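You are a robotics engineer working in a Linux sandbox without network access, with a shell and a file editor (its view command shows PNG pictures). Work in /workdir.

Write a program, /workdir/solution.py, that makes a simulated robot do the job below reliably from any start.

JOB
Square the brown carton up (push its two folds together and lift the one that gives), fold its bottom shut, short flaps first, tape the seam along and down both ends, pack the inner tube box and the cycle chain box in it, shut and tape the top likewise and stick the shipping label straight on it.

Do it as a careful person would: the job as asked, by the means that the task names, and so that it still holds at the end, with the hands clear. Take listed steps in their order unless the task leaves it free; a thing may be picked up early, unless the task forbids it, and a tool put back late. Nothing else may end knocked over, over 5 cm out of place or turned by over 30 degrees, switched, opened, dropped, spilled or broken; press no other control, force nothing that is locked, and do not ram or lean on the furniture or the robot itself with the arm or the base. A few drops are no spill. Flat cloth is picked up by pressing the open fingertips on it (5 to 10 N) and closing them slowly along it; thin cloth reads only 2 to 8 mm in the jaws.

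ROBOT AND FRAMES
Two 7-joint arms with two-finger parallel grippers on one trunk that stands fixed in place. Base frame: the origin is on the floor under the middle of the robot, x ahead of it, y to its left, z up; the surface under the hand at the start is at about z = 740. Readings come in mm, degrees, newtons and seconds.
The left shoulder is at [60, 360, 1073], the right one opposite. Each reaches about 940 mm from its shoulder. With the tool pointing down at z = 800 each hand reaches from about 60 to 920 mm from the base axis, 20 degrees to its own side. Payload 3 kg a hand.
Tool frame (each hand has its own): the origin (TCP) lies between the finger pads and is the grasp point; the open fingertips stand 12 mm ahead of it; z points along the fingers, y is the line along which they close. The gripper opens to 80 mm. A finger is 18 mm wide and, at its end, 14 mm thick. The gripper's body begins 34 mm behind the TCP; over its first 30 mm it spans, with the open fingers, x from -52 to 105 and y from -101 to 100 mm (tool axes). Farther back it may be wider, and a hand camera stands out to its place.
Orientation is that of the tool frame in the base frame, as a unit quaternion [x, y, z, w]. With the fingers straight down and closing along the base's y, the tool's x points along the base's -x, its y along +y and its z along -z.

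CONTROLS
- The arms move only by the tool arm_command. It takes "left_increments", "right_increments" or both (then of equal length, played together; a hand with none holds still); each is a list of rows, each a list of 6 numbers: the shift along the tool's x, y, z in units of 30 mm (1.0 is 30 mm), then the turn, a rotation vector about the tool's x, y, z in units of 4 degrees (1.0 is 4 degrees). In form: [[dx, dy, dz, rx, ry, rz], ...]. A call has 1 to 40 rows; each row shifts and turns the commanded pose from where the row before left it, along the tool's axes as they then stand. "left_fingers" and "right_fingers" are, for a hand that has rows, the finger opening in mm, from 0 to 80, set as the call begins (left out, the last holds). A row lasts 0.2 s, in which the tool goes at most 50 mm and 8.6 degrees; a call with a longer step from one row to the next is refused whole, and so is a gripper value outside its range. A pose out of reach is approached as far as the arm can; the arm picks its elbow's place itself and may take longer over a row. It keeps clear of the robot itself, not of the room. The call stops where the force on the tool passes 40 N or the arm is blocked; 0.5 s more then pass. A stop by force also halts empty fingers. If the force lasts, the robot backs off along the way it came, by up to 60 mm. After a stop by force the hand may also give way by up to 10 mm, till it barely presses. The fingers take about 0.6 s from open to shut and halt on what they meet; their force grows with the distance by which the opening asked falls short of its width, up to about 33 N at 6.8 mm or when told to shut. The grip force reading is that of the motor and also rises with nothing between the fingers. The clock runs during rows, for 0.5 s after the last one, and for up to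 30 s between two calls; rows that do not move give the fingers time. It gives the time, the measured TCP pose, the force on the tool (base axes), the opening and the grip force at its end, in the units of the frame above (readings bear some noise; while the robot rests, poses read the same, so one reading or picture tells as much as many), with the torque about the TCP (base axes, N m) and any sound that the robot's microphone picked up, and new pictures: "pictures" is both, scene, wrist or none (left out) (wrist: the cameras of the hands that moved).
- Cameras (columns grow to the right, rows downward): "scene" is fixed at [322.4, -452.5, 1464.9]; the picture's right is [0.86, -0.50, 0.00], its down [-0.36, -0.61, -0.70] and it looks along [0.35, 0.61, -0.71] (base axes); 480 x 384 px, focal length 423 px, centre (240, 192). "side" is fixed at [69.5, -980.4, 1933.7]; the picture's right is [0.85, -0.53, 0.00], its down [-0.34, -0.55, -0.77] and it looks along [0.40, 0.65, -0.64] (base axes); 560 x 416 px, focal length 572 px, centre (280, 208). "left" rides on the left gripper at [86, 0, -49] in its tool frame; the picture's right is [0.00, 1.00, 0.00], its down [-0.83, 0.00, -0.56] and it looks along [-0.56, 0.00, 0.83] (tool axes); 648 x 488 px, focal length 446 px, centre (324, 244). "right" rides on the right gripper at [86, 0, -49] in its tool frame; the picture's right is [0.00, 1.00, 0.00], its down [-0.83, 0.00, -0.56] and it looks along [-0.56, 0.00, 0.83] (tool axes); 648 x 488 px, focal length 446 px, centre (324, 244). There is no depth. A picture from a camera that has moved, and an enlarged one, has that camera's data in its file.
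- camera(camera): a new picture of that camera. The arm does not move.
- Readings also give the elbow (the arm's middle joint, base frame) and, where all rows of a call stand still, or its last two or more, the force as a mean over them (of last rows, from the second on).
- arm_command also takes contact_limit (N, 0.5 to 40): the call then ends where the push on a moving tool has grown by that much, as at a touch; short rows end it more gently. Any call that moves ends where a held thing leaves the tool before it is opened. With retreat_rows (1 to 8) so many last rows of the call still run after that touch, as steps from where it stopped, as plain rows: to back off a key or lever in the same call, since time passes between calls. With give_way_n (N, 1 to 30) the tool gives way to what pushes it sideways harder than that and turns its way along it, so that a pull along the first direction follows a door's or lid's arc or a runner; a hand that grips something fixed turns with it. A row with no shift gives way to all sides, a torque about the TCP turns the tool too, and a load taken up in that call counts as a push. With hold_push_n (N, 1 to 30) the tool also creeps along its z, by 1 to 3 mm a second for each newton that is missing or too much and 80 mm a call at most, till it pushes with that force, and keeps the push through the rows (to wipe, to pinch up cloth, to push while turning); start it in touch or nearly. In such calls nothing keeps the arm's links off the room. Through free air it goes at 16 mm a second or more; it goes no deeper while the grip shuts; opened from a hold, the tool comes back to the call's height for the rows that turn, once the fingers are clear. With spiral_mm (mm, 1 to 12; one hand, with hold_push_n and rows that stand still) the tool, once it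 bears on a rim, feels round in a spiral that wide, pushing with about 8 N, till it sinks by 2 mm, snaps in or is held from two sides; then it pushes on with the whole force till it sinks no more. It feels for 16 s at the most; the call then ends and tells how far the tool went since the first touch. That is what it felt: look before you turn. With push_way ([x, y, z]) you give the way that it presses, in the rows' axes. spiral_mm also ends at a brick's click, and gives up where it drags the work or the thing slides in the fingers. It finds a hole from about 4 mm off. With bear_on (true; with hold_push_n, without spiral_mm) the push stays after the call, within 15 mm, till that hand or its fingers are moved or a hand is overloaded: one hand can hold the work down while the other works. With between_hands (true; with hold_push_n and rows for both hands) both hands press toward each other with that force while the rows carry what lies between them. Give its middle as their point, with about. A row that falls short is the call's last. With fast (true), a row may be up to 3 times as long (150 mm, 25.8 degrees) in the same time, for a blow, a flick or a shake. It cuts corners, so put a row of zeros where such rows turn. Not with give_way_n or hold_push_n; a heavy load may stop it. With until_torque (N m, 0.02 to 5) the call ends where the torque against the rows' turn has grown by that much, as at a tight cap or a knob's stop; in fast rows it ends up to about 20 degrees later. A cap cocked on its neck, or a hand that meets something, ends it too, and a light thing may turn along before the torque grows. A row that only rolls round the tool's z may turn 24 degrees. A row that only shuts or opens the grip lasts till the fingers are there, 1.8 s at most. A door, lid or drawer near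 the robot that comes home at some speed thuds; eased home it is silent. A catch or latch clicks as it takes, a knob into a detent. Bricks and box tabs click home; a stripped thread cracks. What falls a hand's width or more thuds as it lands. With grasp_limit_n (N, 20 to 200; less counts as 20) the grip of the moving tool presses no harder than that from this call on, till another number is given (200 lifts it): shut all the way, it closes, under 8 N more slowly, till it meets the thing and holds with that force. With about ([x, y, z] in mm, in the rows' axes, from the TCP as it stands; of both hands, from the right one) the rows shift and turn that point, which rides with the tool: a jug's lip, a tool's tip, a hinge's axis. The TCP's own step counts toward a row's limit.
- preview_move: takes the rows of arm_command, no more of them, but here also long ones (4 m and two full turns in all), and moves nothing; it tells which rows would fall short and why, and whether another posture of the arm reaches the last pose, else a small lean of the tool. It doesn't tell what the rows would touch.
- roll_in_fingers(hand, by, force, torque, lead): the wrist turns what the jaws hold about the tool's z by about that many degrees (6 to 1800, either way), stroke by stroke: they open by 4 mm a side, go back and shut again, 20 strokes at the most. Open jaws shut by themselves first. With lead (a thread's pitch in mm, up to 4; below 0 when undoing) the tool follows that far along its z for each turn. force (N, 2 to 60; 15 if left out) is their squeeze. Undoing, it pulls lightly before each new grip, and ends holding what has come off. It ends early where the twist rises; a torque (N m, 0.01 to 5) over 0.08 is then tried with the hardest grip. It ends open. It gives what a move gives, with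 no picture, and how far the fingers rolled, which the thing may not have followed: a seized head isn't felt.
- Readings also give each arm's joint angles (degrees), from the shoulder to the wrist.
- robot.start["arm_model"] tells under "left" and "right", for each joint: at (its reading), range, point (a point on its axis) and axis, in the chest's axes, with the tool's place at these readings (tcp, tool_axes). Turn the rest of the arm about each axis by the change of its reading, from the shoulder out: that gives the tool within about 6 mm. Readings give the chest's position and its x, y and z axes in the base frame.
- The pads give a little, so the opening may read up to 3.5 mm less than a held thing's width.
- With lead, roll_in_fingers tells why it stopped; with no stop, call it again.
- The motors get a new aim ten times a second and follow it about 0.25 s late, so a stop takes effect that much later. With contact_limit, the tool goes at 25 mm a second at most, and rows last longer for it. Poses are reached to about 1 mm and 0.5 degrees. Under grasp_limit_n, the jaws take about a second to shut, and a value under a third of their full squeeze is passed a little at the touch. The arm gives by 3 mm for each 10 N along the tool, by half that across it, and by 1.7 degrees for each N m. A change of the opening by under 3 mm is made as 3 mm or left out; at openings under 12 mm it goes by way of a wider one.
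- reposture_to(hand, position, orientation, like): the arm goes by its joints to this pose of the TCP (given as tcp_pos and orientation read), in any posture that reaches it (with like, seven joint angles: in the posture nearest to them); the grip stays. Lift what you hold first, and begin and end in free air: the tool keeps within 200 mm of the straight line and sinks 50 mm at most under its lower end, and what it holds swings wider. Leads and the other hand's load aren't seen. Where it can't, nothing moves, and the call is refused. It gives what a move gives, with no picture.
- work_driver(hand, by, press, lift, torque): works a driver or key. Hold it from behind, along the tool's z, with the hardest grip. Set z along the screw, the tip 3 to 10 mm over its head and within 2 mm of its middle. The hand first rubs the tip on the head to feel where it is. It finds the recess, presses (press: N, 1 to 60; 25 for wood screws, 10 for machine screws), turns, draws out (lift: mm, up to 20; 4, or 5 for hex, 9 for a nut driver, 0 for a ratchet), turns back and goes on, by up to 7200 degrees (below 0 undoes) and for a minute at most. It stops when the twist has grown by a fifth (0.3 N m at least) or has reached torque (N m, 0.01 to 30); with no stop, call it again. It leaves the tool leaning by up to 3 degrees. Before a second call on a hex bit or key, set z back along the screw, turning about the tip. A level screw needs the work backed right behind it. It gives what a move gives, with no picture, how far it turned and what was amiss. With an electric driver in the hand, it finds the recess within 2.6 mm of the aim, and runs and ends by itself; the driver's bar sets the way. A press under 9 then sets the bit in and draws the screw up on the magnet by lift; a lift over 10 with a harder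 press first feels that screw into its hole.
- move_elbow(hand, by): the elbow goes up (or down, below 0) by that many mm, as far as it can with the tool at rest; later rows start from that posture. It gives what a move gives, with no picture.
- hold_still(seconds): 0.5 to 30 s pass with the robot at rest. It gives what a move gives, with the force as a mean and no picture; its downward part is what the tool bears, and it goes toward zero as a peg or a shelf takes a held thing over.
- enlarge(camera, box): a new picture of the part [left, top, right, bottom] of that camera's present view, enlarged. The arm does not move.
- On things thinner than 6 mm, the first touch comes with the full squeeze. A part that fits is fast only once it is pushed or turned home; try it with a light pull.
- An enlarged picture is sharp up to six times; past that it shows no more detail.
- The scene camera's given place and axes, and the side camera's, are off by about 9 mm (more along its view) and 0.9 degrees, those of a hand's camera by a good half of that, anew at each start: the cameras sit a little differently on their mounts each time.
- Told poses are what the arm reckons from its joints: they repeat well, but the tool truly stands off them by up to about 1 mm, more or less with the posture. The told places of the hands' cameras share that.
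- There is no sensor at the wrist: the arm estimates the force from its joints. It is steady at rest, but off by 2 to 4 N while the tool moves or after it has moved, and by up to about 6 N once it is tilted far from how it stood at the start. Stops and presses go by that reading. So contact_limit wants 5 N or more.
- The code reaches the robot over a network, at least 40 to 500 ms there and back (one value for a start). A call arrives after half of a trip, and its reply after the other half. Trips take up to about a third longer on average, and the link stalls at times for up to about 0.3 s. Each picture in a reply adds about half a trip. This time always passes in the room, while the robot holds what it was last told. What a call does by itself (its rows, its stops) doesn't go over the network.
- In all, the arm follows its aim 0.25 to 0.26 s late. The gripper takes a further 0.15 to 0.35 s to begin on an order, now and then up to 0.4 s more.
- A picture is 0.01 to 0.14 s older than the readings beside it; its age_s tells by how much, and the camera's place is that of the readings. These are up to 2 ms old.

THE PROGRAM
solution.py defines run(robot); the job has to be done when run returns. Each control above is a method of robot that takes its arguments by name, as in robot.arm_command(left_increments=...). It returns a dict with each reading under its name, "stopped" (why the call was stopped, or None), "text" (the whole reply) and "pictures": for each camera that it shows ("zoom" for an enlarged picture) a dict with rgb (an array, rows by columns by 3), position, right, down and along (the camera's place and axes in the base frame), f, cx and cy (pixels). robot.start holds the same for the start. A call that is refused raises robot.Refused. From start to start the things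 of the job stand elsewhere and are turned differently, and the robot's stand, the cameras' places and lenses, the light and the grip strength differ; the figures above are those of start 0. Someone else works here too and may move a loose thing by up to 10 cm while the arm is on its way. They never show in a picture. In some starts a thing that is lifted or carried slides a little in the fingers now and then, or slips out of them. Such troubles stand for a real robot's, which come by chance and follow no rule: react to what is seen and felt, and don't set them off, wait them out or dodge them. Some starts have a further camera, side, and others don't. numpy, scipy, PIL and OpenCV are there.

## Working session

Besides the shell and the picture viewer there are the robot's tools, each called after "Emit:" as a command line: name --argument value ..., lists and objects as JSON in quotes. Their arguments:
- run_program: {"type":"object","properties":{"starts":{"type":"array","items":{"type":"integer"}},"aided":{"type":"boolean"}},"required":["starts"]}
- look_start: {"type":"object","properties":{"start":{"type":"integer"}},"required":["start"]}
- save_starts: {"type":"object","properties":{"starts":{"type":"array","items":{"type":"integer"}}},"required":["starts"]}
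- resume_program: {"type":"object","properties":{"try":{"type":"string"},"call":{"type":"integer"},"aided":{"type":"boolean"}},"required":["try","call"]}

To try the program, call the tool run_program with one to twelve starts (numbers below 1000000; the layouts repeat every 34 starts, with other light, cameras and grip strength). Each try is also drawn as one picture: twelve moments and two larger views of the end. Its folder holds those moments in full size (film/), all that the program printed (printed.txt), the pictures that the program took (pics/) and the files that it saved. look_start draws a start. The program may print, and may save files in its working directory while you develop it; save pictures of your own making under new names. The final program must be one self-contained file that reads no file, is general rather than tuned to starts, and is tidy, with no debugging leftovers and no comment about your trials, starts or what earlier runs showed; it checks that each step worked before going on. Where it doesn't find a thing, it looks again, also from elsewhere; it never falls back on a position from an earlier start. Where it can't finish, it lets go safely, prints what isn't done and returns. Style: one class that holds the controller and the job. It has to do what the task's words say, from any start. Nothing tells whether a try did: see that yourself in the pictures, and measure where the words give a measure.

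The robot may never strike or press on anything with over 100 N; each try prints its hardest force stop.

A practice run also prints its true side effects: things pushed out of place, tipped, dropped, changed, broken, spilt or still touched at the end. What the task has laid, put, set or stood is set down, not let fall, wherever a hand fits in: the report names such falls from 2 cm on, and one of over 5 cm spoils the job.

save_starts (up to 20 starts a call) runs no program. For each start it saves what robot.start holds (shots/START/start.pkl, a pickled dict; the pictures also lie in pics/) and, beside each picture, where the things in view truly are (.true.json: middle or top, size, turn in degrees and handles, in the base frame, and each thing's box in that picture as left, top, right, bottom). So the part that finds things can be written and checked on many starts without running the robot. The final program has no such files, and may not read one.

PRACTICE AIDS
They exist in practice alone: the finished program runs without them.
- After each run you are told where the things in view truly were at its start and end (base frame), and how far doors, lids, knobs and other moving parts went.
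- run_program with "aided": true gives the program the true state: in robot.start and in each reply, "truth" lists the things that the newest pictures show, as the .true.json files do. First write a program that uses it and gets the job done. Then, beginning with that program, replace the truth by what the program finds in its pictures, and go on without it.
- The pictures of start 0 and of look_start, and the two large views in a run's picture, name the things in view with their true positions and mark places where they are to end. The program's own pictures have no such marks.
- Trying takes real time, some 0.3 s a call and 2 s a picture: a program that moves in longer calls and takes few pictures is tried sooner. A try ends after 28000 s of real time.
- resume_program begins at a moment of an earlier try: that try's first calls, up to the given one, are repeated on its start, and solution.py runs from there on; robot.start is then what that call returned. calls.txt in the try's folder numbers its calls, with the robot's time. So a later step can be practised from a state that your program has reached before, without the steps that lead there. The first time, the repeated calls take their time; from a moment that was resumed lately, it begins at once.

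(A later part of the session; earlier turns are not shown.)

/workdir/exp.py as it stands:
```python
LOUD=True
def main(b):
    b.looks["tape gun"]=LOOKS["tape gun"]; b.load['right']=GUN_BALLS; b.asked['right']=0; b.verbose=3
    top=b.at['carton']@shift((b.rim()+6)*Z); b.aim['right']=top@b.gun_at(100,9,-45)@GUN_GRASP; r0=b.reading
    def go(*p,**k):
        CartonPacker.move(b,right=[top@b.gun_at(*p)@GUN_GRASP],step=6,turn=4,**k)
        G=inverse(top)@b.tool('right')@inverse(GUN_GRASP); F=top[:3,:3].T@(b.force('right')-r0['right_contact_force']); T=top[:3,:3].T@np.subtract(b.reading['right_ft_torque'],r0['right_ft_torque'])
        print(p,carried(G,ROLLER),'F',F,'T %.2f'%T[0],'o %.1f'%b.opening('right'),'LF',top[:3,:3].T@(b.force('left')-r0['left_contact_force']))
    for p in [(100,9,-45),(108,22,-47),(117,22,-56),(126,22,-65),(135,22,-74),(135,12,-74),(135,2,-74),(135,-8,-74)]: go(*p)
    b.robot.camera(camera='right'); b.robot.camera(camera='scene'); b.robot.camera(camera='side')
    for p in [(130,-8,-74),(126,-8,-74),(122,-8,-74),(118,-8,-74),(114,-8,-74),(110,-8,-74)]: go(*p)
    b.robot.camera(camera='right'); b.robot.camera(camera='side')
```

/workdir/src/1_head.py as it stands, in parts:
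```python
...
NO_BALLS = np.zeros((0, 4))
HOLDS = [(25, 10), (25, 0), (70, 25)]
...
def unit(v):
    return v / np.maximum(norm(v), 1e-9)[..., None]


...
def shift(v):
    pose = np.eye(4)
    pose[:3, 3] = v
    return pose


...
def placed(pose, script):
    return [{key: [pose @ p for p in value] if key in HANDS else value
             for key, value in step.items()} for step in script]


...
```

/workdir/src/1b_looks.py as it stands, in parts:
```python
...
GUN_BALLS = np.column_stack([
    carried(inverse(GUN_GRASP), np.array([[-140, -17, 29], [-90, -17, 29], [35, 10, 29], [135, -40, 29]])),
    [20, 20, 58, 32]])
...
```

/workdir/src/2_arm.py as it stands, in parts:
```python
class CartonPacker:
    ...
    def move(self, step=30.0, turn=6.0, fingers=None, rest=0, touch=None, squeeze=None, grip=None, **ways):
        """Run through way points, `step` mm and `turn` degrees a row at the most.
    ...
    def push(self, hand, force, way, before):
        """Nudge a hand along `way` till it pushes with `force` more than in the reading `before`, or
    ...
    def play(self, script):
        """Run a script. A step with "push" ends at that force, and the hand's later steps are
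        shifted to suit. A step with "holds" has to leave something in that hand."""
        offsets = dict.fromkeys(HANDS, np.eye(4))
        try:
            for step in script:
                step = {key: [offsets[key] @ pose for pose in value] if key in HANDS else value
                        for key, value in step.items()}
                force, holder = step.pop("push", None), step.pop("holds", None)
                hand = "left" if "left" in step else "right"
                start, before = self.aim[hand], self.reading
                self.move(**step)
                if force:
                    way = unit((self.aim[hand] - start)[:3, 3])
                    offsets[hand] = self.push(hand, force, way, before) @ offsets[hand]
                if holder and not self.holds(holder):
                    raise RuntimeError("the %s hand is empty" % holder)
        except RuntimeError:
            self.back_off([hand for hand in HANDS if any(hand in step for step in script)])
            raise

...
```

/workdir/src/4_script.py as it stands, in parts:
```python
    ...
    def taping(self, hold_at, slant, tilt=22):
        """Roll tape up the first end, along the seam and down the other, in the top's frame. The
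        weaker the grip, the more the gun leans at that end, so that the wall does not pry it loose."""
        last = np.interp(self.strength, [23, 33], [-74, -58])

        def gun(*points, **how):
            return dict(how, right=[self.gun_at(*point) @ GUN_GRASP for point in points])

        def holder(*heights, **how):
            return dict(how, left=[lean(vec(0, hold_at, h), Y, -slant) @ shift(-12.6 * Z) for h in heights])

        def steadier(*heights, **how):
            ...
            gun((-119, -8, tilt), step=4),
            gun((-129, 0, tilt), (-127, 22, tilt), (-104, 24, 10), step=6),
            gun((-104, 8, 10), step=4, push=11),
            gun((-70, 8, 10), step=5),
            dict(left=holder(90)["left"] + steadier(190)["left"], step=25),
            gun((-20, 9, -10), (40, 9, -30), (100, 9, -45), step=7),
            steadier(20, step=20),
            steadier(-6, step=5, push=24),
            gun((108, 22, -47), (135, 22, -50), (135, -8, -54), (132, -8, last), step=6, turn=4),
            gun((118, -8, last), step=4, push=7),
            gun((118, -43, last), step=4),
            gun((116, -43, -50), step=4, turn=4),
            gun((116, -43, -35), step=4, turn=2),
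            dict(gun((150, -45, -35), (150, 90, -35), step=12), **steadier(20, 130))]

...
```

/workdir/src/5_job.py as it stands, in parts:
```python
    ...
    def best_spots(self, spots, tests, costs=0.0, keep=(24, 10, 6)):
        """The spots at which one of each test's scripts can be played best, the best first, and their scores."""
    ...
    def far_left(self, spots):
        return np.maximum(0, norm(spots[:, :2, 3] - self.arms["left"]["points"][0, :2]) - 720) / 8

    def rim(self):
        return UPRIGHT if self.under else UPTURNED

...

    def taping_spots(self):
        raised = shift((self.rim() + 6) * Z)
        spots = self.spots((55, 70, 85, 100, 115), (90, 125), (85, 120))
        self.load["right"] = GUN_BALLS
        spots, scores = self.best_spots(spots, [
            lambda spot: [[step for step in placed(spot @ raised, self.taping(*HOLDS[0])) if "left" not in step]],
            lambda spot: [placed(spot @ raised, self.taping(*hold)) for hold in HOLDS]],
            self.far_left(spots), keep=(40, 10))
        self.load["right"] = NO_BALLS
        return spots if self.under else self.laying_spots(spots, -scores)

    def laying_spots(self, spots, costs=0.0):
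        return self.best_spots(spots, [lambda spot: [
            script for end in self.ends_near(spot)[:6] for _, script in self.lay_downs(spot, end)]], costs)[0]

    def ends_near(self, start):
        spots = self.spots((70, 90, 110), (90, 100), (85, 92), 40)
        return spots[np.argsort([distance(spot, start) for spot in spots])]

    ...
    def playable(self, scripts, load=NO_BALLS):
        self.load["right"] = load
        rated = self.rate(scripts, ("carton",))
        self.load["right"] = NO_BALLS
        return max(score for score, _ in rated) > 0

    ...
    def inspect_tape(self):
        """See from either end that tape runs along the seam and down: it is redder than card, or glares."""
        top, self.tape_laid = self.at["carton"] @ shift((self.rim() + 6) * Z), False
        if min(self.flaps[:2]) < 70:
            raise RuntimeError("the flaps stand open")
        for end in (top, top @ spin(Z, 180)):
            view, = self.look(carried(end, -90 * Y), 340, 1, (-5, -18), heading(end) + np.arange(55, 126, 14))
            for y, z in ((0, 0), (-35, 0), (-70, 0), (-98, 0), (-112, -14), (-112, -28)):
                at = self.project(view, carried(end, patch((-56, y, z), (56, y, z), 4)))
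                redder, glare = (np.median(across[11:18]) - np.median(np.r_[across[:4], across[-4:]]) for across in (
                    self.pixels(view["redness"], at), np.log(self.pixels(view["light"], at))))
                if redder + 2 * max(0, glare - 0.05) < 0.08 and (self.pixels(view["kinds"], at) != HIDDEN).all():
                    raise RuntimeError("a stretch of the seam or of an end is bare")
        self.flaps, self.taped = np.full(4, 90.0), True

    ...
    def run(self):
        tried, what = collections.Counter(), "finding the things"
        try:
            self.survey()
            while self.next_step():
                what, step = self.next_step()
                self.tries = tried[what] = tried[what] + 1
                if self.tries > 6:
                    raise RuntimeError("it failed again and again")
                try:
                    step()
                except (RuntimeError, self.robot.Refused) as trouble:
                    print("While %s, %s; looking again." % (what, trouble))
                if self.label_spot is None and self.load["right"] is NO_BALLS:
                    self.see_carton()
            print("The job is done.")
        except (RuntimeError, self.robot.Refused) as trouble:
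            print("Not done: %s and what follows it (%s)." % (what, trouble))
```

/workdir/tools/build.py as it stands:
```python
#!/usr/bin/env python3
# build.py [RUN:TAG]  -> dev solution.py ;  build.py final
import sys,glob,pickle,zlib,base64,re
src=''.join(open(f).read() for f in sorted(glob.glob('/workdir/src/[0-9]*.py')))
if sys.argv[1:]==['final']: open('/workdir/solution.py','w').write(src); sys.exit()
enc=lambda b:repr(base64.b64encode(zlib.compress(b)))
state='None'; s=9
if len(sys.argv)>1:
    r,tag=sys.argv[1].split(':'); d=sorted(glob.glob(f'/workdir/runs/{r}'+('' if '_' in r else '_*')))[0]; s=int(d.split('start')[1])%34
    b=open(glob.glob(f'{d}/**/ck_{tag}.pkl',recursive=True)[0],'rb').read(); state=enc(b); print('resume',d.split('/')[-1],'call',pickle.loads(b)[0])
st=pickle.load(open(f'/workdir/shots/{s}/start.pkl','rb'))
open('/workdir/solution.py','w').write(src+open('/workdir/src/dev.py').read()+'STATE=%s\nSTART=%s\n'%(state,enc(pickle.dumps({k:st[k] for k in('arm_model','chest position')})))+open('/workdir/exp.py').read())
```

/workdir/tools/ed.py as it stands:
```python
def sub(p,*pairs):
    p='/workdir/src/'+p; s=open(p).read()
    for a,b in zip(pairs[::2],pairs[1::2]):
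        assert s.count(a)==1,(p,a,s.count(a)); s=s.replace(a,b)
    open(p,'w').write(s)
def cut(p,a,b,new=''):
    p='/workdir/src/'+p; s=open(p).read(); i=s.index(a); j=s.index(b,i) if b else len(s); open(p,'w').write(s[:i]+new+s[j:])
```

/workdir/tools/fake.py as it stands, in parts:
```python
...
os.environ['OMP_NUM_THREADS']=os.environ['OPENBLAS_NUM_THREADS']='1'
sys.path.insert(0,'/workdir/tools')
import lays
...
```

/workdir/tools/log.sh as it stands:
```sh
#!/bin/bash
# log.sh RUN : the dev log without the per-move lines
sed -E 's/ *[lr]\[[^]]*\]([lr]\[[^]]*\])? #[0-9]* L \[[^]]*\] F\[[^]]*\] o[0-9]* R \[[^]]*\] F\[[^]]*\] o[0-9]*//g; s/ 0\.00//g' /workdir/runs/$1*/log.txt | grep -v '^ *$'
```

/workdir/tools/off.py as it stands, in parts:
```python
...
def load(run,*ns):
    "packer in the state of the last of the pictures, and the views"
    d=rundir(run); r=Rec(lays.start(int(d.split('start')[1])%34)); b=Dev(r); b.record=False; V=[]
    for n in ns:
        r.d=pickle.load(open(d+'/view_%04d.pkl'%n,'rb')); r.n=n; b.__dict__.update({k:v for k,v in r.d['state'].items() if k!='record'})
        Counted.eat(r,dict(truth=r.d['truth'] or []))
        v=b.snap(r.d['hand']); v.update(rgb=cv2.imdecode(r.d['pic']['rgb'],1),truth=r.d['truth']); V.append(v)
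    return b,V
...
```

```bash
cd /workdir && python3 - <<'EOF'
import sys; sys.path.insert(0,'/workdir/tools')
from ed import *
sub('4_script.py','''            gun((108, 22, -47), (135, 22, -50), (135, -8, -54), (132, -8, last), step=6, turn=4),
            gun((118, -8, last), step=4, push=7),''','''            gun((108, 22, -47), (135, 22, -50), (135, -8, -54), step=6, turn=4),
            gun((127, -8, -54), (124, -8, last), (118, -8, last), step=5, turn=4, push=7),''',
'np.interp(self.strength, [23, 33], [-74, -58])','np.interp(self.strength, [22, 31], [-74, -58])')
sub('2_arm.py','''                start, before = self.aim[hand], self.reading
                self.move(**step)
                if force:
                    way = unit((self.aim[hand] - start)[:3, 3])
                    offsets[hand] = self.push(hand, force, way, before) @ offsets[hand]''','''                way, before = [self.aim[hand], *step.get(hand, ())], self.reading
                self.move(**step)
                if force:
                    offsets[hand] = self.push(hand, force, unit((way[-1] - way[-2])[:3, 3]), before) @ offsets[hand]''')
cut('5_job.py','    def taping_spots(self):','    def laying_spots(','''    def taping_spots(self):
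        def script(spot, hold):
            return placed(spot @ shift((self.rim() + 6) * Z), self.taping(*hold))

        spots, self.load["right"] = np.zeros((0, 4, 4)), GUN_BALLS
        try:
            for yaws, spacing in (((55, 70, 85, 100, 115), 40), ((70, 78, 85, 92), 22)):
                spots = np.concatenate([spots, self.spots(yaws, (90, 125), (85, 120), spacing)])
                spots, scores = self.best_spots(spots, [
                    lambda spot: [[step for step in script(spot, HOLDS[0]) if "left" not in step]],
                    lambda spot: [script(spot, hold) for hold in HOLDS]], self.far_left(spots), keep=(50, 10))
                if scores[0] > 6:
                    break
        finally:
            self.load["right"] = NO_BALLS
        return spots if self.under else self.laying_spots(spots, -scores)

''')
sub('5_job.py','return max(score for score, _ in rated) > 0','return max(score for score, _ in rated) > min(0, 3 - self.tries)',
'if self.tries > 6:','if self.tries > 8:',
'if redder + 2 * max(0, glare - 0.05) < 0.08 and','if redder + 2 * max(0, glare) < (0.22 if z else 0.1) and')
EOF
printf 'def main(b):\n    b.run()\n' > exp.py; LOW=6 timeout 570 python3 tools/fake.py 24 29 14 27
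```

```text
24 #565 90s (90,-481|-136) squa:2 (88,-559|-136) (169,-413|0) fold:3 (158,-410|92) tape:2 (145,-324|110) (159,-498|-0) pack:1 (165,-426|78) tape:3 [1view] no-hold  OK
29 #635 97s (75,-496|-136) squa:4 (74,-574|-136) (168,-399|15) (168,-399|70) tape:4 [noend] (165,-459|90) (160,-428|15) hold:5 OK
14 #646 104s (109,-461|-125) (123,-538|-125) (160,-427|15) (161,-478|85) tape:5 (166,-459|90) (169,-512|0) pack:4 DRAG (169,-399|70) take:5 no-hold  OK
27 #568 103s (109,-464|-127) squa:1 (120,-542|-127) stan:5 (159,-385|0) fold:4 (161,-379|85) tape:5 (165,-454|70) (159,-441|0) (165,-363|78) tape:4 [1view] no-hold  OK
```

```bash
cd /workdir
python3 tools/build.py
```

```text
(no output)
```

Emit:
run_program --starts '[3,24,17,14,5,12,19,41]' --aided true

```text
start 3: the program ran to its end; ended at 1378 s after 681 calls; force stops 0; side effects: none; picture: runs/081_start3/film.png
truly, at the start (base frame, mm): brown carton middle [518.0, 163.0, 742.0], turned -66.0 degrees; inner tube box middle [551.0, 414.0, 764.0], turned 27.0 degrees; brown carton inside top [482.0, 147.0, 818.0], turned -66.0 degrees; cycle chain box middle [738.0, 280.0, 756.0], turned -41.0 degrees; shipping label middle [730.0, 456.0, 815.0], turned -110.0 degrees; brown carton back bottom flap middle [501.0, -8.0, 751.0], turned to 0.0 degrees (shut 90.0, open 0.0); brown carton right bottom flap middle [519.0, -38.0, 744.0], turned to -0.0 degrees (shut 90.0, open 0.0); brown carton back wall middle [578.0, 26.0, 751.0], turned to 178.0 degrees (shut 90.0, open 0.0); brown carton right wall middle [592.0, -6.0, 744.0], turned to 2.0 degrees (shut 90.0, open 0.0); brown carton front bottom flap middle [441.0, 130.0, 742.0], turned to 0.0 degrees (shut 90.0, open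 0.0); brown carton left bottom flap middle [431.0, 163.0, 748.0], turned to 0.0 degrees (shut 90.0, open 0.0); brown carton back top flap middle [655.0, 60.0, 751.0], turned to 0.0 degrees (shut 90.0, open 0.0); brown carton left wall middle [504.0, 196.0, 748.0], turned to 2.0 degrees (shut 90.0, open 0.0); brown carton right top flap middle [665.0, 26.0, 744.0], turned to -0.0 degrees (shut 90.0, open 0.0); label feeder middle [754.0, 447.0, 777.0], turned -110.0 degrees; brown carton left top flap middle [577.0, 228.0, 748.0], turned to 0.0 degrees (shut 90.0, open 0.0)
truly, at the end (base frame, mm): brown carton middle [370.0, 98.0, 787.0], turned 32.0 degrees; inner tube box middle [397.0, 35.0, 768.0], turned 119.0 degrees; brown carton inside top [411.0, 34.0, 748.0], turned 32.0 degrees; cycle chain box middle [466.0, 95.0, 763.0], turned 121.0 degrees; shipping label middle [403.0, 72.0, 835.0], turned 121.0 degrees; brown carton back top flap middle [426.0, -3.0, 833.0], turned to 90.2 degrees (shut 90.0, open 0.0); brown carton left top flap middle [347.0, -9.0, 829.0], turned to 89.9 degrees (shut 90.0, open 0.0); brown carton front top flap middle [391.0, 66.0, 833.0], turned to 90.2 degrees (shut 90.0, open 0.0); brown carton right top flap middle [470.0, 73.0, 829.0], turned to 89.9 degrees (shut 90.0, open 0.0); brown carton back wall middle [447.0, -35.0, 787.0], turned to 87.6 degrees (shut 90.0, open 0.0); brown carton left wall middle [314.0, -28.0, 787.0], turned to 92.4 degrees (shut 90.0, open 0.0); brown carton right wall middle [503.0, 92.0, 787.0], turned to 92.4 degrees (shut 90.0, open 0.0); brown carton left bottom flap middle [347.0, -9.0, 745.0], turned to 89.8 degrees (shut 90.0, open 0.0); brown carton back bottom flap middle [426.0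, -3.0, 742.0], turned to 90.0 degrees (shut 90.0, open 0.0); brown carton front bottom flap middle [391.0, 66.0, 742.0], turned to 90.1 degrees (shut 90.0, open 0.0); red tape gun middle [606.0, -186.0, 769.0], turned 1.0 degrees
truly, parts that move: brown carton back bottom flap turns from 90 (shut) to 0 (open) degrees: 0 at the start, -3.1 to 90.3 on the way, 90 at the end; brown carton right bottom flap turns from 90 (shut) to 0 (open) degrees: -0 at the start, -0 to 116.1 on the way, 89.7 at the end; brown carton back wall turns from 90 (shut) to 0 (open) degrees: 178 at the start, 45 to 178 on the way, 87.6 at the end; brown carton right wall turns from 90 (shut) to 0 (open) degrees: 2 at the start, 2 to 135 on the way, 92.4 at the end; brown carton front bottom flap turns from 90 (shut) to 0 (open) degrees: 0 at the start, -0.4 to 90.3 on the way, 90.1 at the end; brown carton left bottom flap turns from 90 (shut) to 0 (open) degrees: 0 at the start, 0 to 115.9 on the way, 89.8 at the end; brown carton back top flap turns from 90 (shut) to 0 (open) degrees: 0 at the start, -2 to 90.3 on the way, 90.2 at the end; brown carton left wall turns from 90 (shut) to 0 (open) degrees: 2 at the start, 2 to 135 on the way, 92.4 at the end
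While taping the top, the tape gun is not where it was; looking again.
While taking the label, a move fell short: stopped in row 8 (left hand): the held thing left the tool; the commanded pose is now the measured one; looking again.
While taking the label, the label is not where it was; looking again.
The job is done.

start 24: the program ran to its end; ended at 232 s after 109 calls; force stops 0; side effects: none; picture: runs/081_start24/film.png
truly, at the start (base frame, mm): brown carton middle [588.0, -319.0, 742.0], turned -58.0 degrees; inner tube box middle [739.0, -170.0, 764.0], turned -140.0 degrees; brown carton inside top [554.0, -340.0, 818.0], turned -58.0 degrees; cycle chain box middle [738.0, -43.0, 756.0], turned 21.0 degrees; shipping label middle [821.0, -228.0, 815.0], turned -141.0 degrees; brown carton left bottom flap middle [501.0, -331.0, 748.0], turned to 0.0 degrees (shut 90.0, open 0.0); brown carton front bottom flap middle [516.0, -363.0, 742.0], turned to 0.0 degrees (shut 90.0, open 0.0); brown carton left wall middle [569.0, -289.0, 748.0], turned to 2.0 degrees (shut 90.0, open 0.0); brown carton back bottom flap middle [596.0, -490.0, 751.0], turned to 0.0 degrees (shut 90.0, open 0.0); brown carton left top flap middle [637.0, -247.0, 748.0], turned to 0.0 degrees (shut 90.0, open 0.0); red tape gun middle [367.0, -625.0, 769.0], turned -40.0 degrees; brown carton right bottom flap middle [618.0, -518.0, 744.0], turned to -0.0 degrees (shut 90.0, open 0.0); brown carton back wall middle [667.0, -446.0, 751.0], turned to 178.0 degrees (shut 90.0, open 0.0); brown carton front top flap middle [659.0, -275.0, 742.0], turned to 0.0 degrees (shut 90.0, open 0.0); brown carton back top flap middle [738.0, -402.0, 751.0], turned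 to 0.0 degrees (shut 90.0, open 0.0); label feeder middle [838.0, -248.0, 777.0], turned -141.0 degrees
truly, at the end (base frame, mm): brown carton middle [393.0, 26.0, 155.0], turned 121.0 degrees; inner tube box middle [739.0, -170.0, 764.0], turned -140.0 degrees; cycle chain box middle [738.0, -43.0, 756.0], turned 21.0 degrees; shipping label middle [821.0, -228.0, 815.0], turned -141.0 degrees
truly, parts that move: brown carton left bottom flap turns from 90 (shut) to 0 (open) degrees: 0 at the start, 0 to 0 on the way, -0 at the end; brown carton front bottom flap turns from 90 (shut) to 0 (open) degrees: 0 at the start, 0 to 0.1 on the way, 0 at the end; brown carton left wall turns from 90 (shut) to 0 (open) degrees: 2 at the start, 2 to 135 on the way, 83 at the end; brown carton back bottom flap turns from 90 (shut) to 0 (open) degrees: 0 at the start, -0.6 to 1.3 on the way, -0.6 at the end; brown carton left top flap turns from 90 (shut) to 0 (open) degrees: 0 at the start, 0 to 0 on the way, -0 at the end; brown carton right bottom flap turns from 90 (shut) to 0 (open) degrees: -0 at the start, -0 to -0 on the way, 0 at the end; brown carton back wall turns from 90 (shut) to 0 (open) degrees: 178 at the start, 45 to 178 on the way, 97 at the end; brown carton front top flap turns from 90 (shut) to 0 (open) degrees: 0 at the start, 0 to 0.8 on the way, 0.8 at the end
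While standing the carton up, bottom uppermost, a move fell short: stopped in row 4 (right hand): the arm was blocked (arm near the robot's body); the commanded pose is n
Not done: standing the carton up, bottom uppermost and what follows it (the carton is not made out).

start 17: the program ran to its end; ended at 1252 s after 586 calls; force stops 0; side effects: none; picture: runs/081_start17/film.png
truly, at the start (base frame, mm): brown carton middle [591.0, 168.0, 742.0], turned -86.0 degrees; inner tube box middle [437.0, 460.0, 764.0], turned 1.0 degrees; brown carton inside top [551.0, 165.0, 818.0], turned -86.0 degrees; cycle chain box middle [408.0, 349.0, 756.0], turned -47.0 degrees; shipping label middle [564.0, 443.0, 815.0], turned -84.0 degrees; brown carton back top flap middle [685.0, 24.0, 751.0], turned to 0.0 degrees (shut 90.0, open 0.0); brown carton right top flap middle [684.0, -11.0, 744.0], turned to -0.0 degrees (shut 90.0, open 0.0); brown carton back wall middle [601.0, 18.0, 751.0], turned to 178.0 degrees (shut 90.0, open 0.0); brown carton right wall middle [604.0, -17.0, 744.0], turned to 2.0 degrees (shut 90.0, open 0.0); brown carton back bottom flap middle [518.0, 12.0, 751.0], turned to 0.0 degrees (shut 90.0, open 0.0); brown carton right bottom flap middle [524.0, -23.0, 744.0], turned to -0.0 degrees (shut 90.0, open 0.0); brown carton front top flap middle [674.0, 174.0, 742.0], turned to 0.0 degrees (shut 90.0, open 0.0); red tape gun middle [552.0, -233.0, 769.0], turned 5.0 degrees; carton leaflet middle [904.0, 144.0, 873.0], turned -96.0 degrees; brown carton left top flap middle [668.0, 208.0, 748.0], turned to 0.0 degrees (shut 90.0, open 0.0); brown carton left wall middle [588.0, 203.0, 748.0], turned to 2.0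 degrees (shut 90.0, open 0.0)
truly, at the end (base frame, mm): brown carton middle [586.0, 141.0, 861.0], turned 171.0 degrees; inner tube box middle [437.0, 460.0, 764.0], turned 1.0 degrees; brown carton inside top [574.0, 65.0, 901.0], turned 171.0 degrees; cycle chain box middle [408.0, 349.0, 756.0], turned -47.0 degrees; shipping label middle [564.0, 443.0, 815.0], turned -84.0 degrees; brown carton left bottom flap middle [650.0, 52.0, 903.0], turned to 90.0 degrees (shut 90.0, open 0.0); brown carton back bottom flap middle [574.0, 26.0, 907.0], turned to 90.3 degrees (shut 90.0, open 0.0); brown carton right bottom flap middle [505.0, 78.0, 903.0], turned to 90.0 degrees (shut 90.0, open 0.0); brown carton back wall middle [568.0, -11.0, 861.0], turned to 87.7 degrees (shut 90.0, open 0.0); brown carton left wall middle [688.0, 47.0, 861.0], turned to 92.3 degrees (shut 90.0, open 0.0); brown carton front bottom flap middle [580.0, 103.0, 907.0], turned to 90.3 degrees (shut 90.0, open 0.0); brown carton right wall middle [467.0, 82.0, 861.0], turned to 92.3 degrees (shut 90.0, open 0.0); red tape gun middle [561.0, -217.0, 769.0], turned 12.0 degrees; brown carton left top flap middle [688.0, 47.0, 782.0], turned to 0.0 degrees (shut 90.0, open 0.0); brown carton back top flap middle [568.0, -12.0, 778.0], turned to -0.3 degrees (shut 90.0, open 0.0)
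truly, parts that move: brown carton back top flap turns from 90 (shut) to 0 (open) degrees: 0 at the start, -0.3 to 2.3 on the way, -0.3 at the end; brown carton right top flap turns from 90 (shut) to 0 (open) degrees: -0 at the start, -0 to 0.1 on the way, 0.1 at the end; brown carton back wall turns from 90 (shut) to 0 (open) degrees: 178 at the start, 45 to 178 on the way, 87.7 at the end; brown carton right wall turns from 90 (shut) to 0 (open) degrees: 2 at the start, 2 to 135 on the way, 92.3 at the end; brown carton back bottom flap turns from 90 (shut) to 0 (open) degrees: 0 at the start, -1.8 to 90.3 on the way, 90.3 at the end; brown carton right bottom flap turns from 90 (shut) to 0 (open) degrees: -0 at the start, -0 to 115.6 on the way, 90 at the end; brown carton front top flap turns from 90 (shut) to 0 (open) degrees: 0 at the start, -0.2 to 2.8 on the way, 2.1 at the end; brown carton left top flap turns from 90 (shut) to 0 (open) degrees: 0 at the start, 0 to 0 on the way, 0 at the end
While inspecting the bottom's tape, the arms find no way to look there; looking again.
While inspecting the bottom's tape, the arms find no way to look there; looking again.
While taping the bottom, the tape gun is not where it was; looking again.
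While inspecting the bottom's tape, the arms find no way to look there; looking again.
While inspecting the bottom's tape, the arms find no way to look there; looking again.
While inspecting the bottom's tape, the arms find no way to look there; looking again.
While inspecting the bottom's tape, the arms find no way to look there; looking again.
Not done: taping the bottom and what follows it (it failed again and again).

start 14: the program ran to its end; ended at 1635 s after 841 calls; force stops 0; side effects: none; picture: runs/081_start14/film.png
truly, at the start (base frame, mm): inner tube box middle [840.0, -84.0, 764.0], turned -131.0 degrees; brown carton inside top [708.0, -246.0, 818.0], turned -125.0 degrees; cycle chain box middle [769.0, -27.0, 756.0], turned -140.0 degrees; shipping label middle [932.0, -176.0, 815.0], turned -135.0 degrees; brown carton back bottom flap middle [586.0, -344.0, 751.0], turned to 0.0 degrees (shut 90.0, open 0.0); brown carton right bottom flap middle [570.0, -375.0, 744.0], turned to -0.0 degrees (shut 90.0, open 0.0); red tape gun middle [437.0, -555.0, 769.0], turned -40.0 degrees; brown carton back wall middle [655.0, -392.0, 751.0], turned to 178.0 degrees (shut 90.0, open 0.0); brown carton right wall middle [635.0, -421.0, 744.0], turned to 2.0 degrees (shut 90.0, open 0.0); brown carton front bottom flap middle [672.0, -221.0, 742.0], turned to 0.0 degrees (shut 90.0, open 0.0); brown carton left bottom flap middle [695.0, -194.0, 748.0], turned to 0.0 degrees (shut 90.0, open 0.0)
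truly, at the end (base frame, mm): brown carton middle [594.0, -239.0, 787.0], turned -7.0 degrees; inner tube box middle [549.0, -306.0, 771.0], turned 81.0 degrees; cycle chain box middle [613.0, -317.0, 762.0], turned 83.0 degrees; shipping label middle [584.0, -277.0, 835.0], turned -97.0 degrees; brown carton left top flap middle [514.0, -305.0, 829.0], turned to 90.0 degrees (shut 90.0, open 0.0); brown carton front top flap middle [589.0, -277.0, 833.0], turned to 90.3 degrees (shut 90.0, open 0.0); brown carton back top flap middle [585.0, -354.0, 833.0], turned to 90.2 degrees (shut 90.0, open 0.0); brown carton left wall middle [476.0, -301.0, 787.0], turned to 87.7 degrees (shut 90.0, open 0.0); brown carton right top flap middle [660.0, -327.0, 829.0], turned to 90.0 degrees (shut 90.0, open 0.0); brown carton back wall middle [580.0, -392.0, 787.0], turned to 92.3 degrees (shut 90.0, open 0.0); brown carton left bottom flap middle [514.0, -305.0, 745.0], turned to 89.7 degrees (shut 90.0, open 0.0); brown carton front bottom flap middle [589.0, -277.0, 742.0], turned to 90.0 degrees (shut 90.0, open 0.0); brown carton right wall middle [698.0, -330.0, 787.0], turned to 87.7 degrees (shut 90.0, open 0.0); brown carton back bottom flap middle [585.0, -354.0, 742.0], turned to 90.0 degrees (shut 90.0, open 0.0)
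truly, parts that move: brown carton back bottom flap turns from 90 (shut) to 0 (open) degrees: 0 at the start, -2 to 90.3 on the way, 90 at the end; brown carton right bottom flap turns from 90 (shut) to 0 (open) degrees: -0 at the start, -0 to 116 on the way, 89.7 at the end; brown carton back wall turns from 90 (shut) to 0 (open) degrees: 178 at the start, 45 to 178 on the way, 92.3 at the end; brown carton right wall turns from 90 (shut) to 0 (open) degrees: 2 at the start, 2 to 135 on the way, 87.7 at the end; brown carton front bottom flap turns from 90 (shut) to 0 (open) degrees: 0 at the start, -1.1 to 90.3 on the way, 90 at the end; brown carton left bottom flap turns from 90 (shut) to 0 (open) degrees: 0 at the start, 0 to 115.4 on the way, 89.7 at the end; brown carton left wall turns from 90 (shut) to 0 (open) degrees: 2 at the start, 2 to 135 on the way, 87.7 at the end; brown carton right top flap turns from 90 (shut) to 0 (open) degrees: -0 at the start, -0 to 116 on the way, 90 at the end
While inspecting the top's tape, a stretch of the seam or of an end is bare; looking again.
The job is done.

start 5: the program ran to its end; ended at 1217 s after 618 calls; force stops 0; side effects: none; picture: runs/081_start5/film.png
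truly, at the start (base frame, mm): brown carton middle [590.0, 165.0, 742.0], turned -83.0 degrees; inner tube box middle [473.0, 398.0, 764.0], turned -158.0 degrees; brown carton inside top [550.0, 160.0, 818.0], turned -83.0 degrees; cycle chain box middle [445.0, 517.0, 756.0], turned -148.0 degrees; shipping label middle [708.0, 399.0, 815.0], turned -94.0 degrees; brown carton back bottom flap middle [525.0, 6.0, 751.0], turned to 0.0 degrees (shut 90.0, open 0.0); brown carton right bottom flap middle [533.0, -28.0, 744.0], turned to -0.0 degrees (shut 90.0, open 0.0); brown carton front bottom flap middle [506.0, 155.0, 742.0], turned to 0.0 degrees (shut 90.0, open 0.0); brown carton left bottom flap middle [506.0, 190.0, 748.0], turned to 0.0 degrees (shut 90.0, open 0.0); brown carton back wall middle [608.0, 16.0, 751.0], turned to 178.0 degrees (shut 90.0, open 0.0); brown carton left wall middle [585.0, 200.0, 748.0], turned to 2.0 degrees (shut 90.0, open 0.0); label feeder middle [734.0, 398.0, 777.0], turned -94.0 degrees; brown carton back top flap middle [691.0, 27.0, 751.0], turned to 0.0 degrees (shut 90.0, open 0.0); red tape gun middle [602.0, -183.0, 769.0], turned 5.0 degrees; brown carton front top flap middle [673.0, 175.0, 742.0], turned to 0.0 degrees (shut 90.0, open 0.0); brown carton left top flap middle [665.0, 210.0, 748.0], turned to 0.0 degrees (shut 90.0, open 0.0)
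truly, at the end (base frame, mm): brown carton middle [576.0, 176.0, 787.0], turned -1.0 degrees; brown carton inside top [575.0, 100.0, 748.0], turned -1.0 degrees; shipping label middle [559.0, 129.0, 835.0], turned -92.0 degrees; brown carton back top flap middle [567.0, 61.0, 833.0], turned to 90.2 degrees (shut 90.0, open 0.0); brown carton right top flap middle [645.0, 100.0, 829.0], turned to 89.9 degrees (shut 90.0, open 0.0); brown carton left top flap middle [498.0, 100.0, 829.0], turned to 89.9 degrees (shut 90.0, open 0.0); brown carton front top flap middle [575.0, 138.0, 833.0], turned to 90.2 degrees (shut 90.0, open 0.0); brown carton back wall middle [567.0, 23.0, 787.0], turned to 87.6 degrees (shut 90.0, open 0.0); brown carton left wall middle [459.0, 102.0, 787.0], turned to 92.4 degrees (shut 90.0, open 0.0); brown carton right wall middle [683.0, 97.0, 787.0], turned to 92.4 degrees (shut 90.0, open 0.0); brown carton back bottom flap middle [567.0, 61.0, 742.0], turned to 90.0 degrees (shut 90.0, open 0.0); brown carton left bottom flap middle [498.0, 100.0, 745.0], turned to 89.7 degrees (shut 90.0, open 0.0); brown carton front bottom flap middle [575.0, 138.0, 742.0], turned to 90.0 degrees (shut 90.0, open 0.0); red tape gun middle [605.0, -185.0, 769.0], turned 5.0 degrees; carton leaflet middle [955.0, 35.0, 873.0], turned -88.0 degrees
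truly, parts that move: brown carton back bottom flap turns from 90 (shut) to 0 (open) degrees: 0 at the start, -1.9 to 90.3 on the way, 90 at the end; brown carton right bottom flap turns from 90 (shut) to 0 (open) degrees: -0 at the start, -0 to 115.4 on the way, 89.7 at the end; brown carton front bottom flap turns from 90 (shut) to 0 (open) degrees: 0 at the start, -1.4 to 90.3 on the way, 90 at the end; brown carton left bottom flap turns from 90 (shut) to 0 (open) degrees: 0 at the start, 0 to 115.8 on the way, 89.7 at the end; brown carton back wall turns from 90 (shut) to 0 (open) degrees: 178 at the start, 45 to 178 on the way, 87.6 at the end; brown carton left wall turns from 90 (shut) to 0 (open) degrees: 2 at the start, 2 to 135 on the way, 92.4 at the end; brown carton back top flap turns from 90 (shut) to 0 (open) degrees: 0 at the start, -8.8 to 90.3 on the way, 90.2 at the end; brown carton front top flap turns from 90 (shut) to 0 (open) degrees: 0 at the start, -0.4 to 90.3 on the way, 90.2 at the end
While taking the label, a move fell short: stopped in row 7 (left hand): the held thing left the tool; the commanded pose is now the measured one; looking again.
The job is done.

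start 12: the program ran to its end; ended at 1162 s after 605 calls; force stops 0; side effects: none; picture: runs/081_start12/film.png
truly, at the start (base frame, mm): inner tube box middle [813.0, -100.0, 764.0], turned -138.0 degrees; brown carton inside top [653.0, -232.0, 818.0], turned -147.0 degrees; cycle chain box middle [762.0, -1.0, 756.0], turned 73.0 degrees; shipping label middle [925.0, -204.0, 815.0], turned -116.0 degrees; brown carton back top flap middle [595.0, -417.0, 751.0], turned to 0.0 degrees (shut 90.0, open 0.0); brown carton back wall middle [549.0, -347.0, 751.0], turned to 178.0 degrees (shut 90.0, open 0.0); brown carton right top flap middle [563.0, -433.0, 744.0], turned to -0.0 degrees (shut 90.0, open 0.0); brown carton right wall middle [520.0, -366.0, 744.0], turned to 2.0 degrees (shut 90.0, open 0.0); brown carton back bottom flap middle [503.0, -277.0, 751.0], turned to 0.0 degrees (shut 90.0, open 0.0); brown carton right bottom flap middle [476.0, -299.0, 744.0], turned to -0.0 degrees (shut 90.0, open 0.0); red tape gun middle [437.0, -555.0, 769.0], turned -40.0 degrees; brown carton front top flap middle [721.0, -335.0, 742.0], turned to 0.0 degrees (shut 90.0, open 0.0); brown carton left top flap middle [748.0, -313.0, 748.0], turned to 0.0 degrees (shut 90.0, open 0.0); brown carton left wall middle [704.0, -246.0, 748.0], turned to 2.0 degrees (shut 90.0, open 0.0); brown carton front bottom flap middle [629.0, -195.0, 742.0], turned to 0.0 degrees (shut 90.0, open 0.0); brown carton left bottom flap middle [661.0, -179.0, 748.0], turned to 0.0 degrees (shut 90.0, open 0.0)
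truly, at the end (base frame, mm): brown carton middle [692.0, -162.0, 861.0], turned 162.0 degrees; inner tube box middle [813.0, -100.0, 764.0], turned -138.0 degrees; brown carton inside top [667.0, -235.0, 901.0], turned 162.0 degrees; cycle chain box middle [762.0, -1.0, 756.0], turned 73.0 degrees; shipping label middle [925.0, -204.0, 815.0], turned -116.0 degrees; brown carton right bottom flap middle [594.0, -212.0, 903.0], turned to 90.0 degrees (shut 90.0, open 0.0); brown carton right wall middle [558.0, -199.0, 861.0], turned to 87.4 degrees (shut 90.0, open 0.0); brown carton back bottom flap middle [649.0, -269.0, 907.0], turned to 90.3 degrees (shut 90.0, open 0.0); brown carton front bottom flap middle [680.0, -198.0, 907.0], turned to 90.3 degrees (shut 90.0, open 0.0); brown carton back wall middle [637.0, -306.0, 861.0], turned to 92.6 degrees (shut 90.0, open 0.0); brown carton left bottom flap middle [735.0, -255.0, 903.0], turned to 90.0 degrees (shut 90.0, open 0.0); brown carton right top flap middle [558.0, -198.0, 782.0], turned to -0.0 degrees (shut 90.0, open 0.0); brown carton back top flap middle [637.0, -305.0, 778.0], turned to 0.5 degrees (shut 90.0, open 0.0); red tape gun middle [434.0, -561.0, 769.0], turned -40.0 degrees
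truly, parts that move: brown carton back top flap turns from 90 (shut) to 0 (open) degrees: 0 at the start, -1.2 to 2.3 on the way, 0.5 at the end; brown carton back wall turns from 90 (shut) to 0 (open) degrees: 178 at the start, 45 to 178 on the way, 92.6 at the end; brown carton right top flap turns from 90 (shut) to 0 (open) degrees: -0 at the start, -0 to -0 on the way, -0 at the end; brown carton right wall turns from 90 (shut) to 0 (open) degrees: 2 at the start, 2 to 135 on the way, 87.4 at the end; brown carton back bottom flap turns from 90 (shut) to 0 (open) degrees: 0 at the start, -2 to 90.3 on the way, 90.3 at the end; brown carton right bottom flap turns from 90 (shut) to 0 (open) degrees: -0 at the start, -0 to 116.2 on the way, 90 at the end; brown carton front top flap turns from 90 (shut) to 0 (open) degrees: 0 at the start, -0.7 to 3.2 on the way, 0.4 at the end; brown carton left top flap turns from 90 (shut) to 0 (open) degrees: 0 at the start, 0 to 0 on the way, 0 at the end
While inspecting the bottom's tape, the arms find no way to look there; looking again.
While taping the bottom, a move fell short: stopped in row 9 (right hand): the held thing left the tool; the commanded pose is now the measured one; looking again.
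While inspecting the bottom's tape, the arms find no way to look there; looking again.
While inspecting the bottom's tape, the arms find no way to look there; looking again.
While taping the bottom, a move fell short: stopped in row 6 (right hand): the held thing left the tool; the commanded pose is now the measured one; looking again.
While inspecting the bottom's tape, the arms find no way to look there; looking again.
Not done: taping the bottom and what follows it (it failed again and again).

start 19: the program ran to its end; ended at 1415 s after 718 calls; force stops 2, the hardest at 53 N; side effects: none; picture: runs/081_start19/film.png
truly, at the start (base frame, mm): brown carton middle [578.0, 195.0, 742.0], turned -90.0 degrees; inner tube box middle [575.0, 374.0, 764.0], turned -10.0 degrees; brown carton inside top [538.0, 195.0, 818.0], turned -90.0 degrees; cycle chain box middle [483.0, 513.0, 756.0], turned -170.0 degrees; shipping label middle [683.0, 435.0, 815.0], turned -90.0 degrees; brown carton back bottom flap middle [494.0, 45.0, 751.0], turned to 0.0 degrees (shut 90.0, open 0.0); brown carton back wall middle [578.0, 45.0, 751.0], turned to 178.0 degrees (shut 90.0, open 0.0); brown carton back top flap middle [662.0, 45.0, 751.0], turned to 0.0 degrees (shut 90.0, open 0.0); red tape gun middle [602.0, -183.0, 769.0], turned 5.0 degrees; brown carton front bottom flap middle [494.0, 195.0, 742.0], turned to 0.0 degrees (shut 90.0, open 0.0); brown carton left bottom flap middle [498.0, 230.0, 748.0], turned to 0.0 degrees (shut 90.0, open 0.0); brown carton left wall middle [578.0, 230.0, 748.0], turned to 2.0 degrees (shut 90.0, open 0.0); brown carton front top flap middle [662.0, 195.0, 742.0], turned to 0.0 degrees (shut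 90.0, open 0.0); brown carton left top flap middle [658.0, 230.0, 748.0], turned to 0.0 degrees (shut 90.0, open 0.0); label feeder middle [709.0, 435.0, 777.0], turned -90.0 degrees
truly, at the end (base frame, mm): brown carton middle [523.0, 139.0, 787.0], turned -4.0 degrees; inner tube box middle [486.0, 65.0, 770.0], turned -95.0 degrees; brown carton inside top [517.0, 62.0, 748.0], turned -4.0 degrees; cycle chain box middle [547.0, 60.0, 763.0], turned 88.0 degrees; shipping label middle [495.0, 31.0, 835.0], turned -95.0 degrees; brown carton left top flap middle [441.0, 67.0, 829.0], turned to 90.0 degrees (shut 90.0, open 0.0); brown carton back top flap middle [508.0, 24.0, 833.0], turned to 90.3 degrees (shut 90.0, open 0.0); brown carton left wall middle [403.0, 71.0, 787.0], turned to 92.2 degrees (shut 90.0, open 0.0); brown carton right top flap middle [588.0, 58.0, 829.0], turned to 90.0 degrees (shut 90.0, open 0.0); brown carton front top flap middle [520.0, 101.0, 833.0], turned to 90.2 degrees (shut 90.0, open 0.0); brown carton back wall middle [505.0, -14.0, 787.0], turned to 87.8 degrees (shut 90.0, open 0.0); brown carton left bottom flap middle [441.0, 67.0, 745.0], turned to 89.7 degrees (shut 90.0, open 0.0); brown carton right wall middle [626.0, 54.0, 787.0], turned to 92.2 degrees (shut 90.0, open 0.0); red tape gun middle [605.0, -184.0, 769.0], turned 5.0 degrees; brown carton back bottom flap middle [508.0, 24.0, 742.0], turned to 90.0 degrees (shut 90.0, open 0.0); brown carton front bottom flap middle [520.0, 101.0, 742.0], turned to 90.0 degrees (shut 90.0, open 0.0)
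truly, parts that move: brown carton back bottom flap turns from 90 (shut) to 0 (open) degrees: 0 at the start, -2.1 to 90.3 on the way, 90 at the end; brown carton back wall turns from 90 (shut) to 0 (open) degrees: 178 at the start, 45 to 178 on the way, 87.8 at the end; brown carton back top flap turns from 90 (shut) to 0 (open) degrees: 0 at the start, -1.8 to 90.3 on the way, 90.3 at the end; brown carton front bottom flap turns from 90 (shut) to 0 (open) degrees: 0 at the start, -1.3 to 90.3 on the way, 90 at the end; brown carton left bottom flap turns from 90 (shut) to 0 (open) degrees: 0 at the start, 0 to 116 on the way, 89.7 at the end; brown carton left wall turns from 90 (shut) to 0 (open) degrees: 2 at the start, 2 to 135 on the way, 92.2 at the end; brown carton front top flap turns from 90 (shut) to 0 (open) degrees: 0 at the start, -0.6 to 90.3 on the way, 90.2 at the end; brown carton left top flap turns from 90 (shut) to 0 (open) degrees: 0 at the start, 0 to 114.5 on the way, 90 at the end
While packing the cycle chain box, a move fell short: stopped in row 1 (left hand): the force on the tool passed its limit at 53 N (the readings are from after the stop);
While packing the cycle chain box, a move fell short: stopped in row 5 (left hand): the force on the tool passed its limit at 47 N (the readings are from after the stop);
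While taking the label, a move fell short: stopped in row 8 (left hand): the held thing left the tool; the commanded pose is now the measured one; looking again.
The job is done.

start 41: the program ran to its end; ended at 1266 s after 619 calls; force stops 0; side effects: none; picture: runs/081_start41/film.png
truly, at the start (base frame, mm): brown carton middle [628.0, 145.0, 742.0], turned -90.0 degrees; inner tube box middle [625.0, 371.0, 764.0], turned -66.0 degrees; brown carton inside top [588.0, 145.0, 818.0], turned -90.0 degrees; cycle chain box middle [488.0, 420.0, 756.0], turned -122.0 degrees; shipping label middle [733.0, 385.0, 815.0], turned -90.0 degrees; brown carton back wall middle [628.0, -5.0, 751.0], turned to 178.0 degrees (shut 90.0, open 0.0); brown carton back bottom flap middle [544.0, -5.0, 751.0], turned to 0.0 degrees (shut 90.0, open 0.0); brown carton right wall middle [628.0, -40.0, 744.0], turned to 2.0 degrees (shut 90.0, open 0.0); brown carton right bottom flap middle [548.0, -40.0, 744.0], turned to -0.0 degrees (shut 90.0, open 0.0); brown carton back top flap middle [712.0, -5.0, 751.0], turned to 0.0 degrees (shut 90.0, open 0.0); red tape gun middle [652.0, -233.0, 769.0], turned 5.0 degrees; brown carton front bottom flap middle [544.0, 145.0, 742.0], turned to 0.0 degrees (shut 90.0, open 0.0); brown carton left bottom flap middle [548.0, 180.0, 748.0], turned to 0.0 degrees (shut 90.0, open 0.0); brown carton left wall middle [628.0, 180.0, 748.0], turned to 2.0 degrees (shut 90.0, open 0.0); brown carton front top flap middle [712.0, 145.0, 742.0], turned to 0.0 degrees (shut 90.0, open 0.0); brown carton left top flap middle [708.0, 180.0, 748.0], turned to 0.0 degrees (shut 90.0, open 0.0)
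truly, at the end (base frame, mm): brown carton middle [577.0, 138.0, 861.0], turned 172.0 degrees; inner tube box middle [625.0, 371.0, 764.0], turned -66.0 degrees; brown carton inside top [567.0, 62.0, 901.0], turned 172.0 degrees; cycle chain box middle [488.0, 420.0, 756.0], turned -122.0 degrees; shipping label middle [733.0, 385.0, 815.0], turned -90.0 degrees; brown carton right bottom flap middle [497.0, 73.0, 903.0], turned to 90.0 degrees (shut 90.0, open 0.0); brown carton back bottom flap middle [567.0, 23.0, 907.0], turned to 90.3 degrees (shut 90.0, open 0.0); brown carton back wall middle [562.0, -15.0, 861.0], turned to 87.8 degrees (shut 90.0, open 0.0); brown carton front bottom flap middle [572.0, 100.0, 907.0], turned to 90.3 degrees (shut 90.0, open 0.0); brown carton left bottom flap middle [642.0, 50.0, 903.0], turned to 90.0 degrees (shut 90.0, open 0.0); brown carton right wall middle [459.0, 77.0, 861.0], turned to 92.2 degrees (shut 90.0, open 0.0); brown carton left wall middle [680.0, 46.0, 861.0], turned to 92.2 degrees (shut 90.0, open 0.0); red tape gun middle [662.0, -223.0, 769.0], turned 4.0 degrees; brown carton back top flap middle [562.0, -15.0, 778.0], turned to 0.5 degrees (shut 90.0, open 0.0); brown carton right top flap middle [459.0, 77.0, 782.0], turned to 0.0 degrees (shut 90.0, open 0.0)
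truly, parts that move: brown carton back wall turns from 90 (shut) to 0 (open) degrees: 178 at the start, 45 to 178 on the way, 87.8 at the end; brown carton back bottom flap turns from 90 (shut) to 0 (open) degrees: 0 at the start, -1.9 to 90.3 on the way, 90.3 at the end; brown carton right wall turns from 90 (shut) to 0 (open) degrees: 2 at the start, 2 to 135 on the way, 92.2 at the end; brown carton right bottom flap turns from 90 (shut) to 0 (open) degrees: -0 at the start, -0 to 115.8 on the way, 90 at the end; brown carton back top flap turns from 90 (shut) to 0 (open) degrees: 0 at the start, 0 to 3.1 on the way, 0.5 at the end; brown carton front bottom flap turns from 90 (shut) to 0 (open) degrees: 0 at the start, -0.7 to 90.3 on the way, 90.3 at the end; brown carton left bottom flap turns from 90 (shut) to 0 (open) degrees: 0 at the start, 0 to 115.9 on the way, 90 at the end; brown carton left wall turns from 90 (shut) to 0 (open) degrees: 2 at the start, 2 to 135 on the way, 92.2 at the end
While inspecting the bottom's tape, the arms find no way to look there; looking again.
While inspecting the bottom's tape, the arms find no way to look there; looking again.
While inspecting the bottom's tape, the arms find no way to look there; looking again.
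While inspecting the bottom's tape, the arms find no way to look there; looking again.
While inspecting the bottom's tape, the arms find no way to look there; looking again.
While inspecting the bottom's tape, the arms find no way to look there; looking again.
While inspecting the bottom's tape, the arms find no way to look there; looking again.
Not done: taping the bottom and what follows it (it failed again and again).
```

```bash
cd /workdir
tools/log.sh 081_start24 | tail -22 | cut -c1-260; sed -n 84,100p runs/081_start24/calls.txt | tr '\n' ';'; grep -n "def back_off" -A26 src/2_arm.py | tail -12
```

```text
<inner [0.8 1.7] 1.8><cycle [-7.3  1.8] -0.8><label [-0.6 -0.3] 0.6><tape  [4.6 7.1] 0.2>
    C q0.53 on its side (629,-387|-57.7) sh 0 [1 0 0 0]  err [-1.2  5.   1.2] lw=2 #20
<inner [-1.2  0.8] 0.0><cycle [-0.3  2.4] 0.2><label [-1.1  0.7] 0.3><tape  [0.9 1. ] -0.1>
    C q1.00 on its side (629,-382|-58.0) sh 1 [ 1  1  1 -1]  err [-1.  -0.7  1.6] lw=2 rw=2 #34
== squaring the carton #34 t47 cpu15
  slide the carton: 4/170 score 11 #36 {179/179}{113/114}
    C q0.99 on its side (473,-341|-131.6) sh 2 [ 0  1  1 -1]  err [-1.4 -0.   0.5] lw=2 rw=2 #51
== squaring the carton #51 t100 cpu33
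  square the carton: 0/1 score 3 #53 {169/170}{151/152}
    C q0.88 on its side (396,-425|-132.0) sh 82 [ 0  1  2 -1]  err [-0.2  0.2  0.3] lw=83 rw=83 #73
== standing the carton up, bottom uppermost #73 t164 cpu51
  stand the carton up: 59/64 score 2 #78 {148/163}   !stop #84 L [ 279  300 1271] F[-2  0 -1] o40 R [ 308 -361  931] F[2 2 0] o3
[] [ -8.  -58.3  10.8 134.    9.4 103.7  -0.2] [ 18.2   1.8  32.1 169.6 -66.3  93.8  81.6]
While standing the carton up, bottom uppermost, a move fell short: stopped in row 4 (right hand): the arm was blocked (arm near the robot's body); the commanded pose is now the measured one; looking again.
(thud1)
    C q0.03 on its side (279,-478|-116.4) sh 89 [ 0  1  1 -1]  err [  64.7  403.5 -663.5]  #97
    C q0.27 on its side (308,-693|169.8) sh 46 [ 0  1  2 -1]  err [  34.2  728.2 -586.8]  #97
    C q0.04 on its side (277,-465|-107.6) sh 87 [ 0  1  2 -1]  err [  82.5  384.7 -663.5]  #103
    C q0.11 standing (360,-706|-0.4) sh 93 [ 45 -15  -3   2]  err [  32.6  619.8 -705.5]  #103
    C q0.06 on its side (297,-391|-93.0) sh 74 [ 0  1  2 -1]  err [  95.2  396.9 -586.8]  #109
    C q0.08 standing (312,-741|44.1) sh 90 [ 29  30 -16   2]  err [ 158.5  686.5 -705.5]  #109
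Not done: standing the carton up, bottom uppermost and what follows it (the carton is not made out).
84 197.2 s arm_command;85 199.7 s arm_command;86 201.4 s arm_command;87 203.8 s arm_command;88 206.7 s arm_command;89 208.7 s reposture_to;90 210.4 s reposture_to;91 212.5 s reposture_to;92 215.2 s reposture_to;93 216.6 s reposture_to;94 217.7 s hold_still;95 217.7 s camera;96 218.9 s hold_still;97 218.9 s camera;98 222.2 s reposture_to;99 223.5 s reposture_to;100 224.5 s hold_still;140-            except RuntimeError as trouble:
141-                print("While backing off, %s" % trouble)
142-
143-    def wait(self, seconds):
144-        self.note(self.robot.hold_still(seconds=seconds))
145-
146-    # ------------------------------------------------------------------ the arms' model
147-
148-    @staticmethod
149-    def arm_model(start, hand):
150-        told, chest = start["arm_model"][hand], np.array(start["chest position"])
151-        axes = unit(np.array(told["axis"], float))
```

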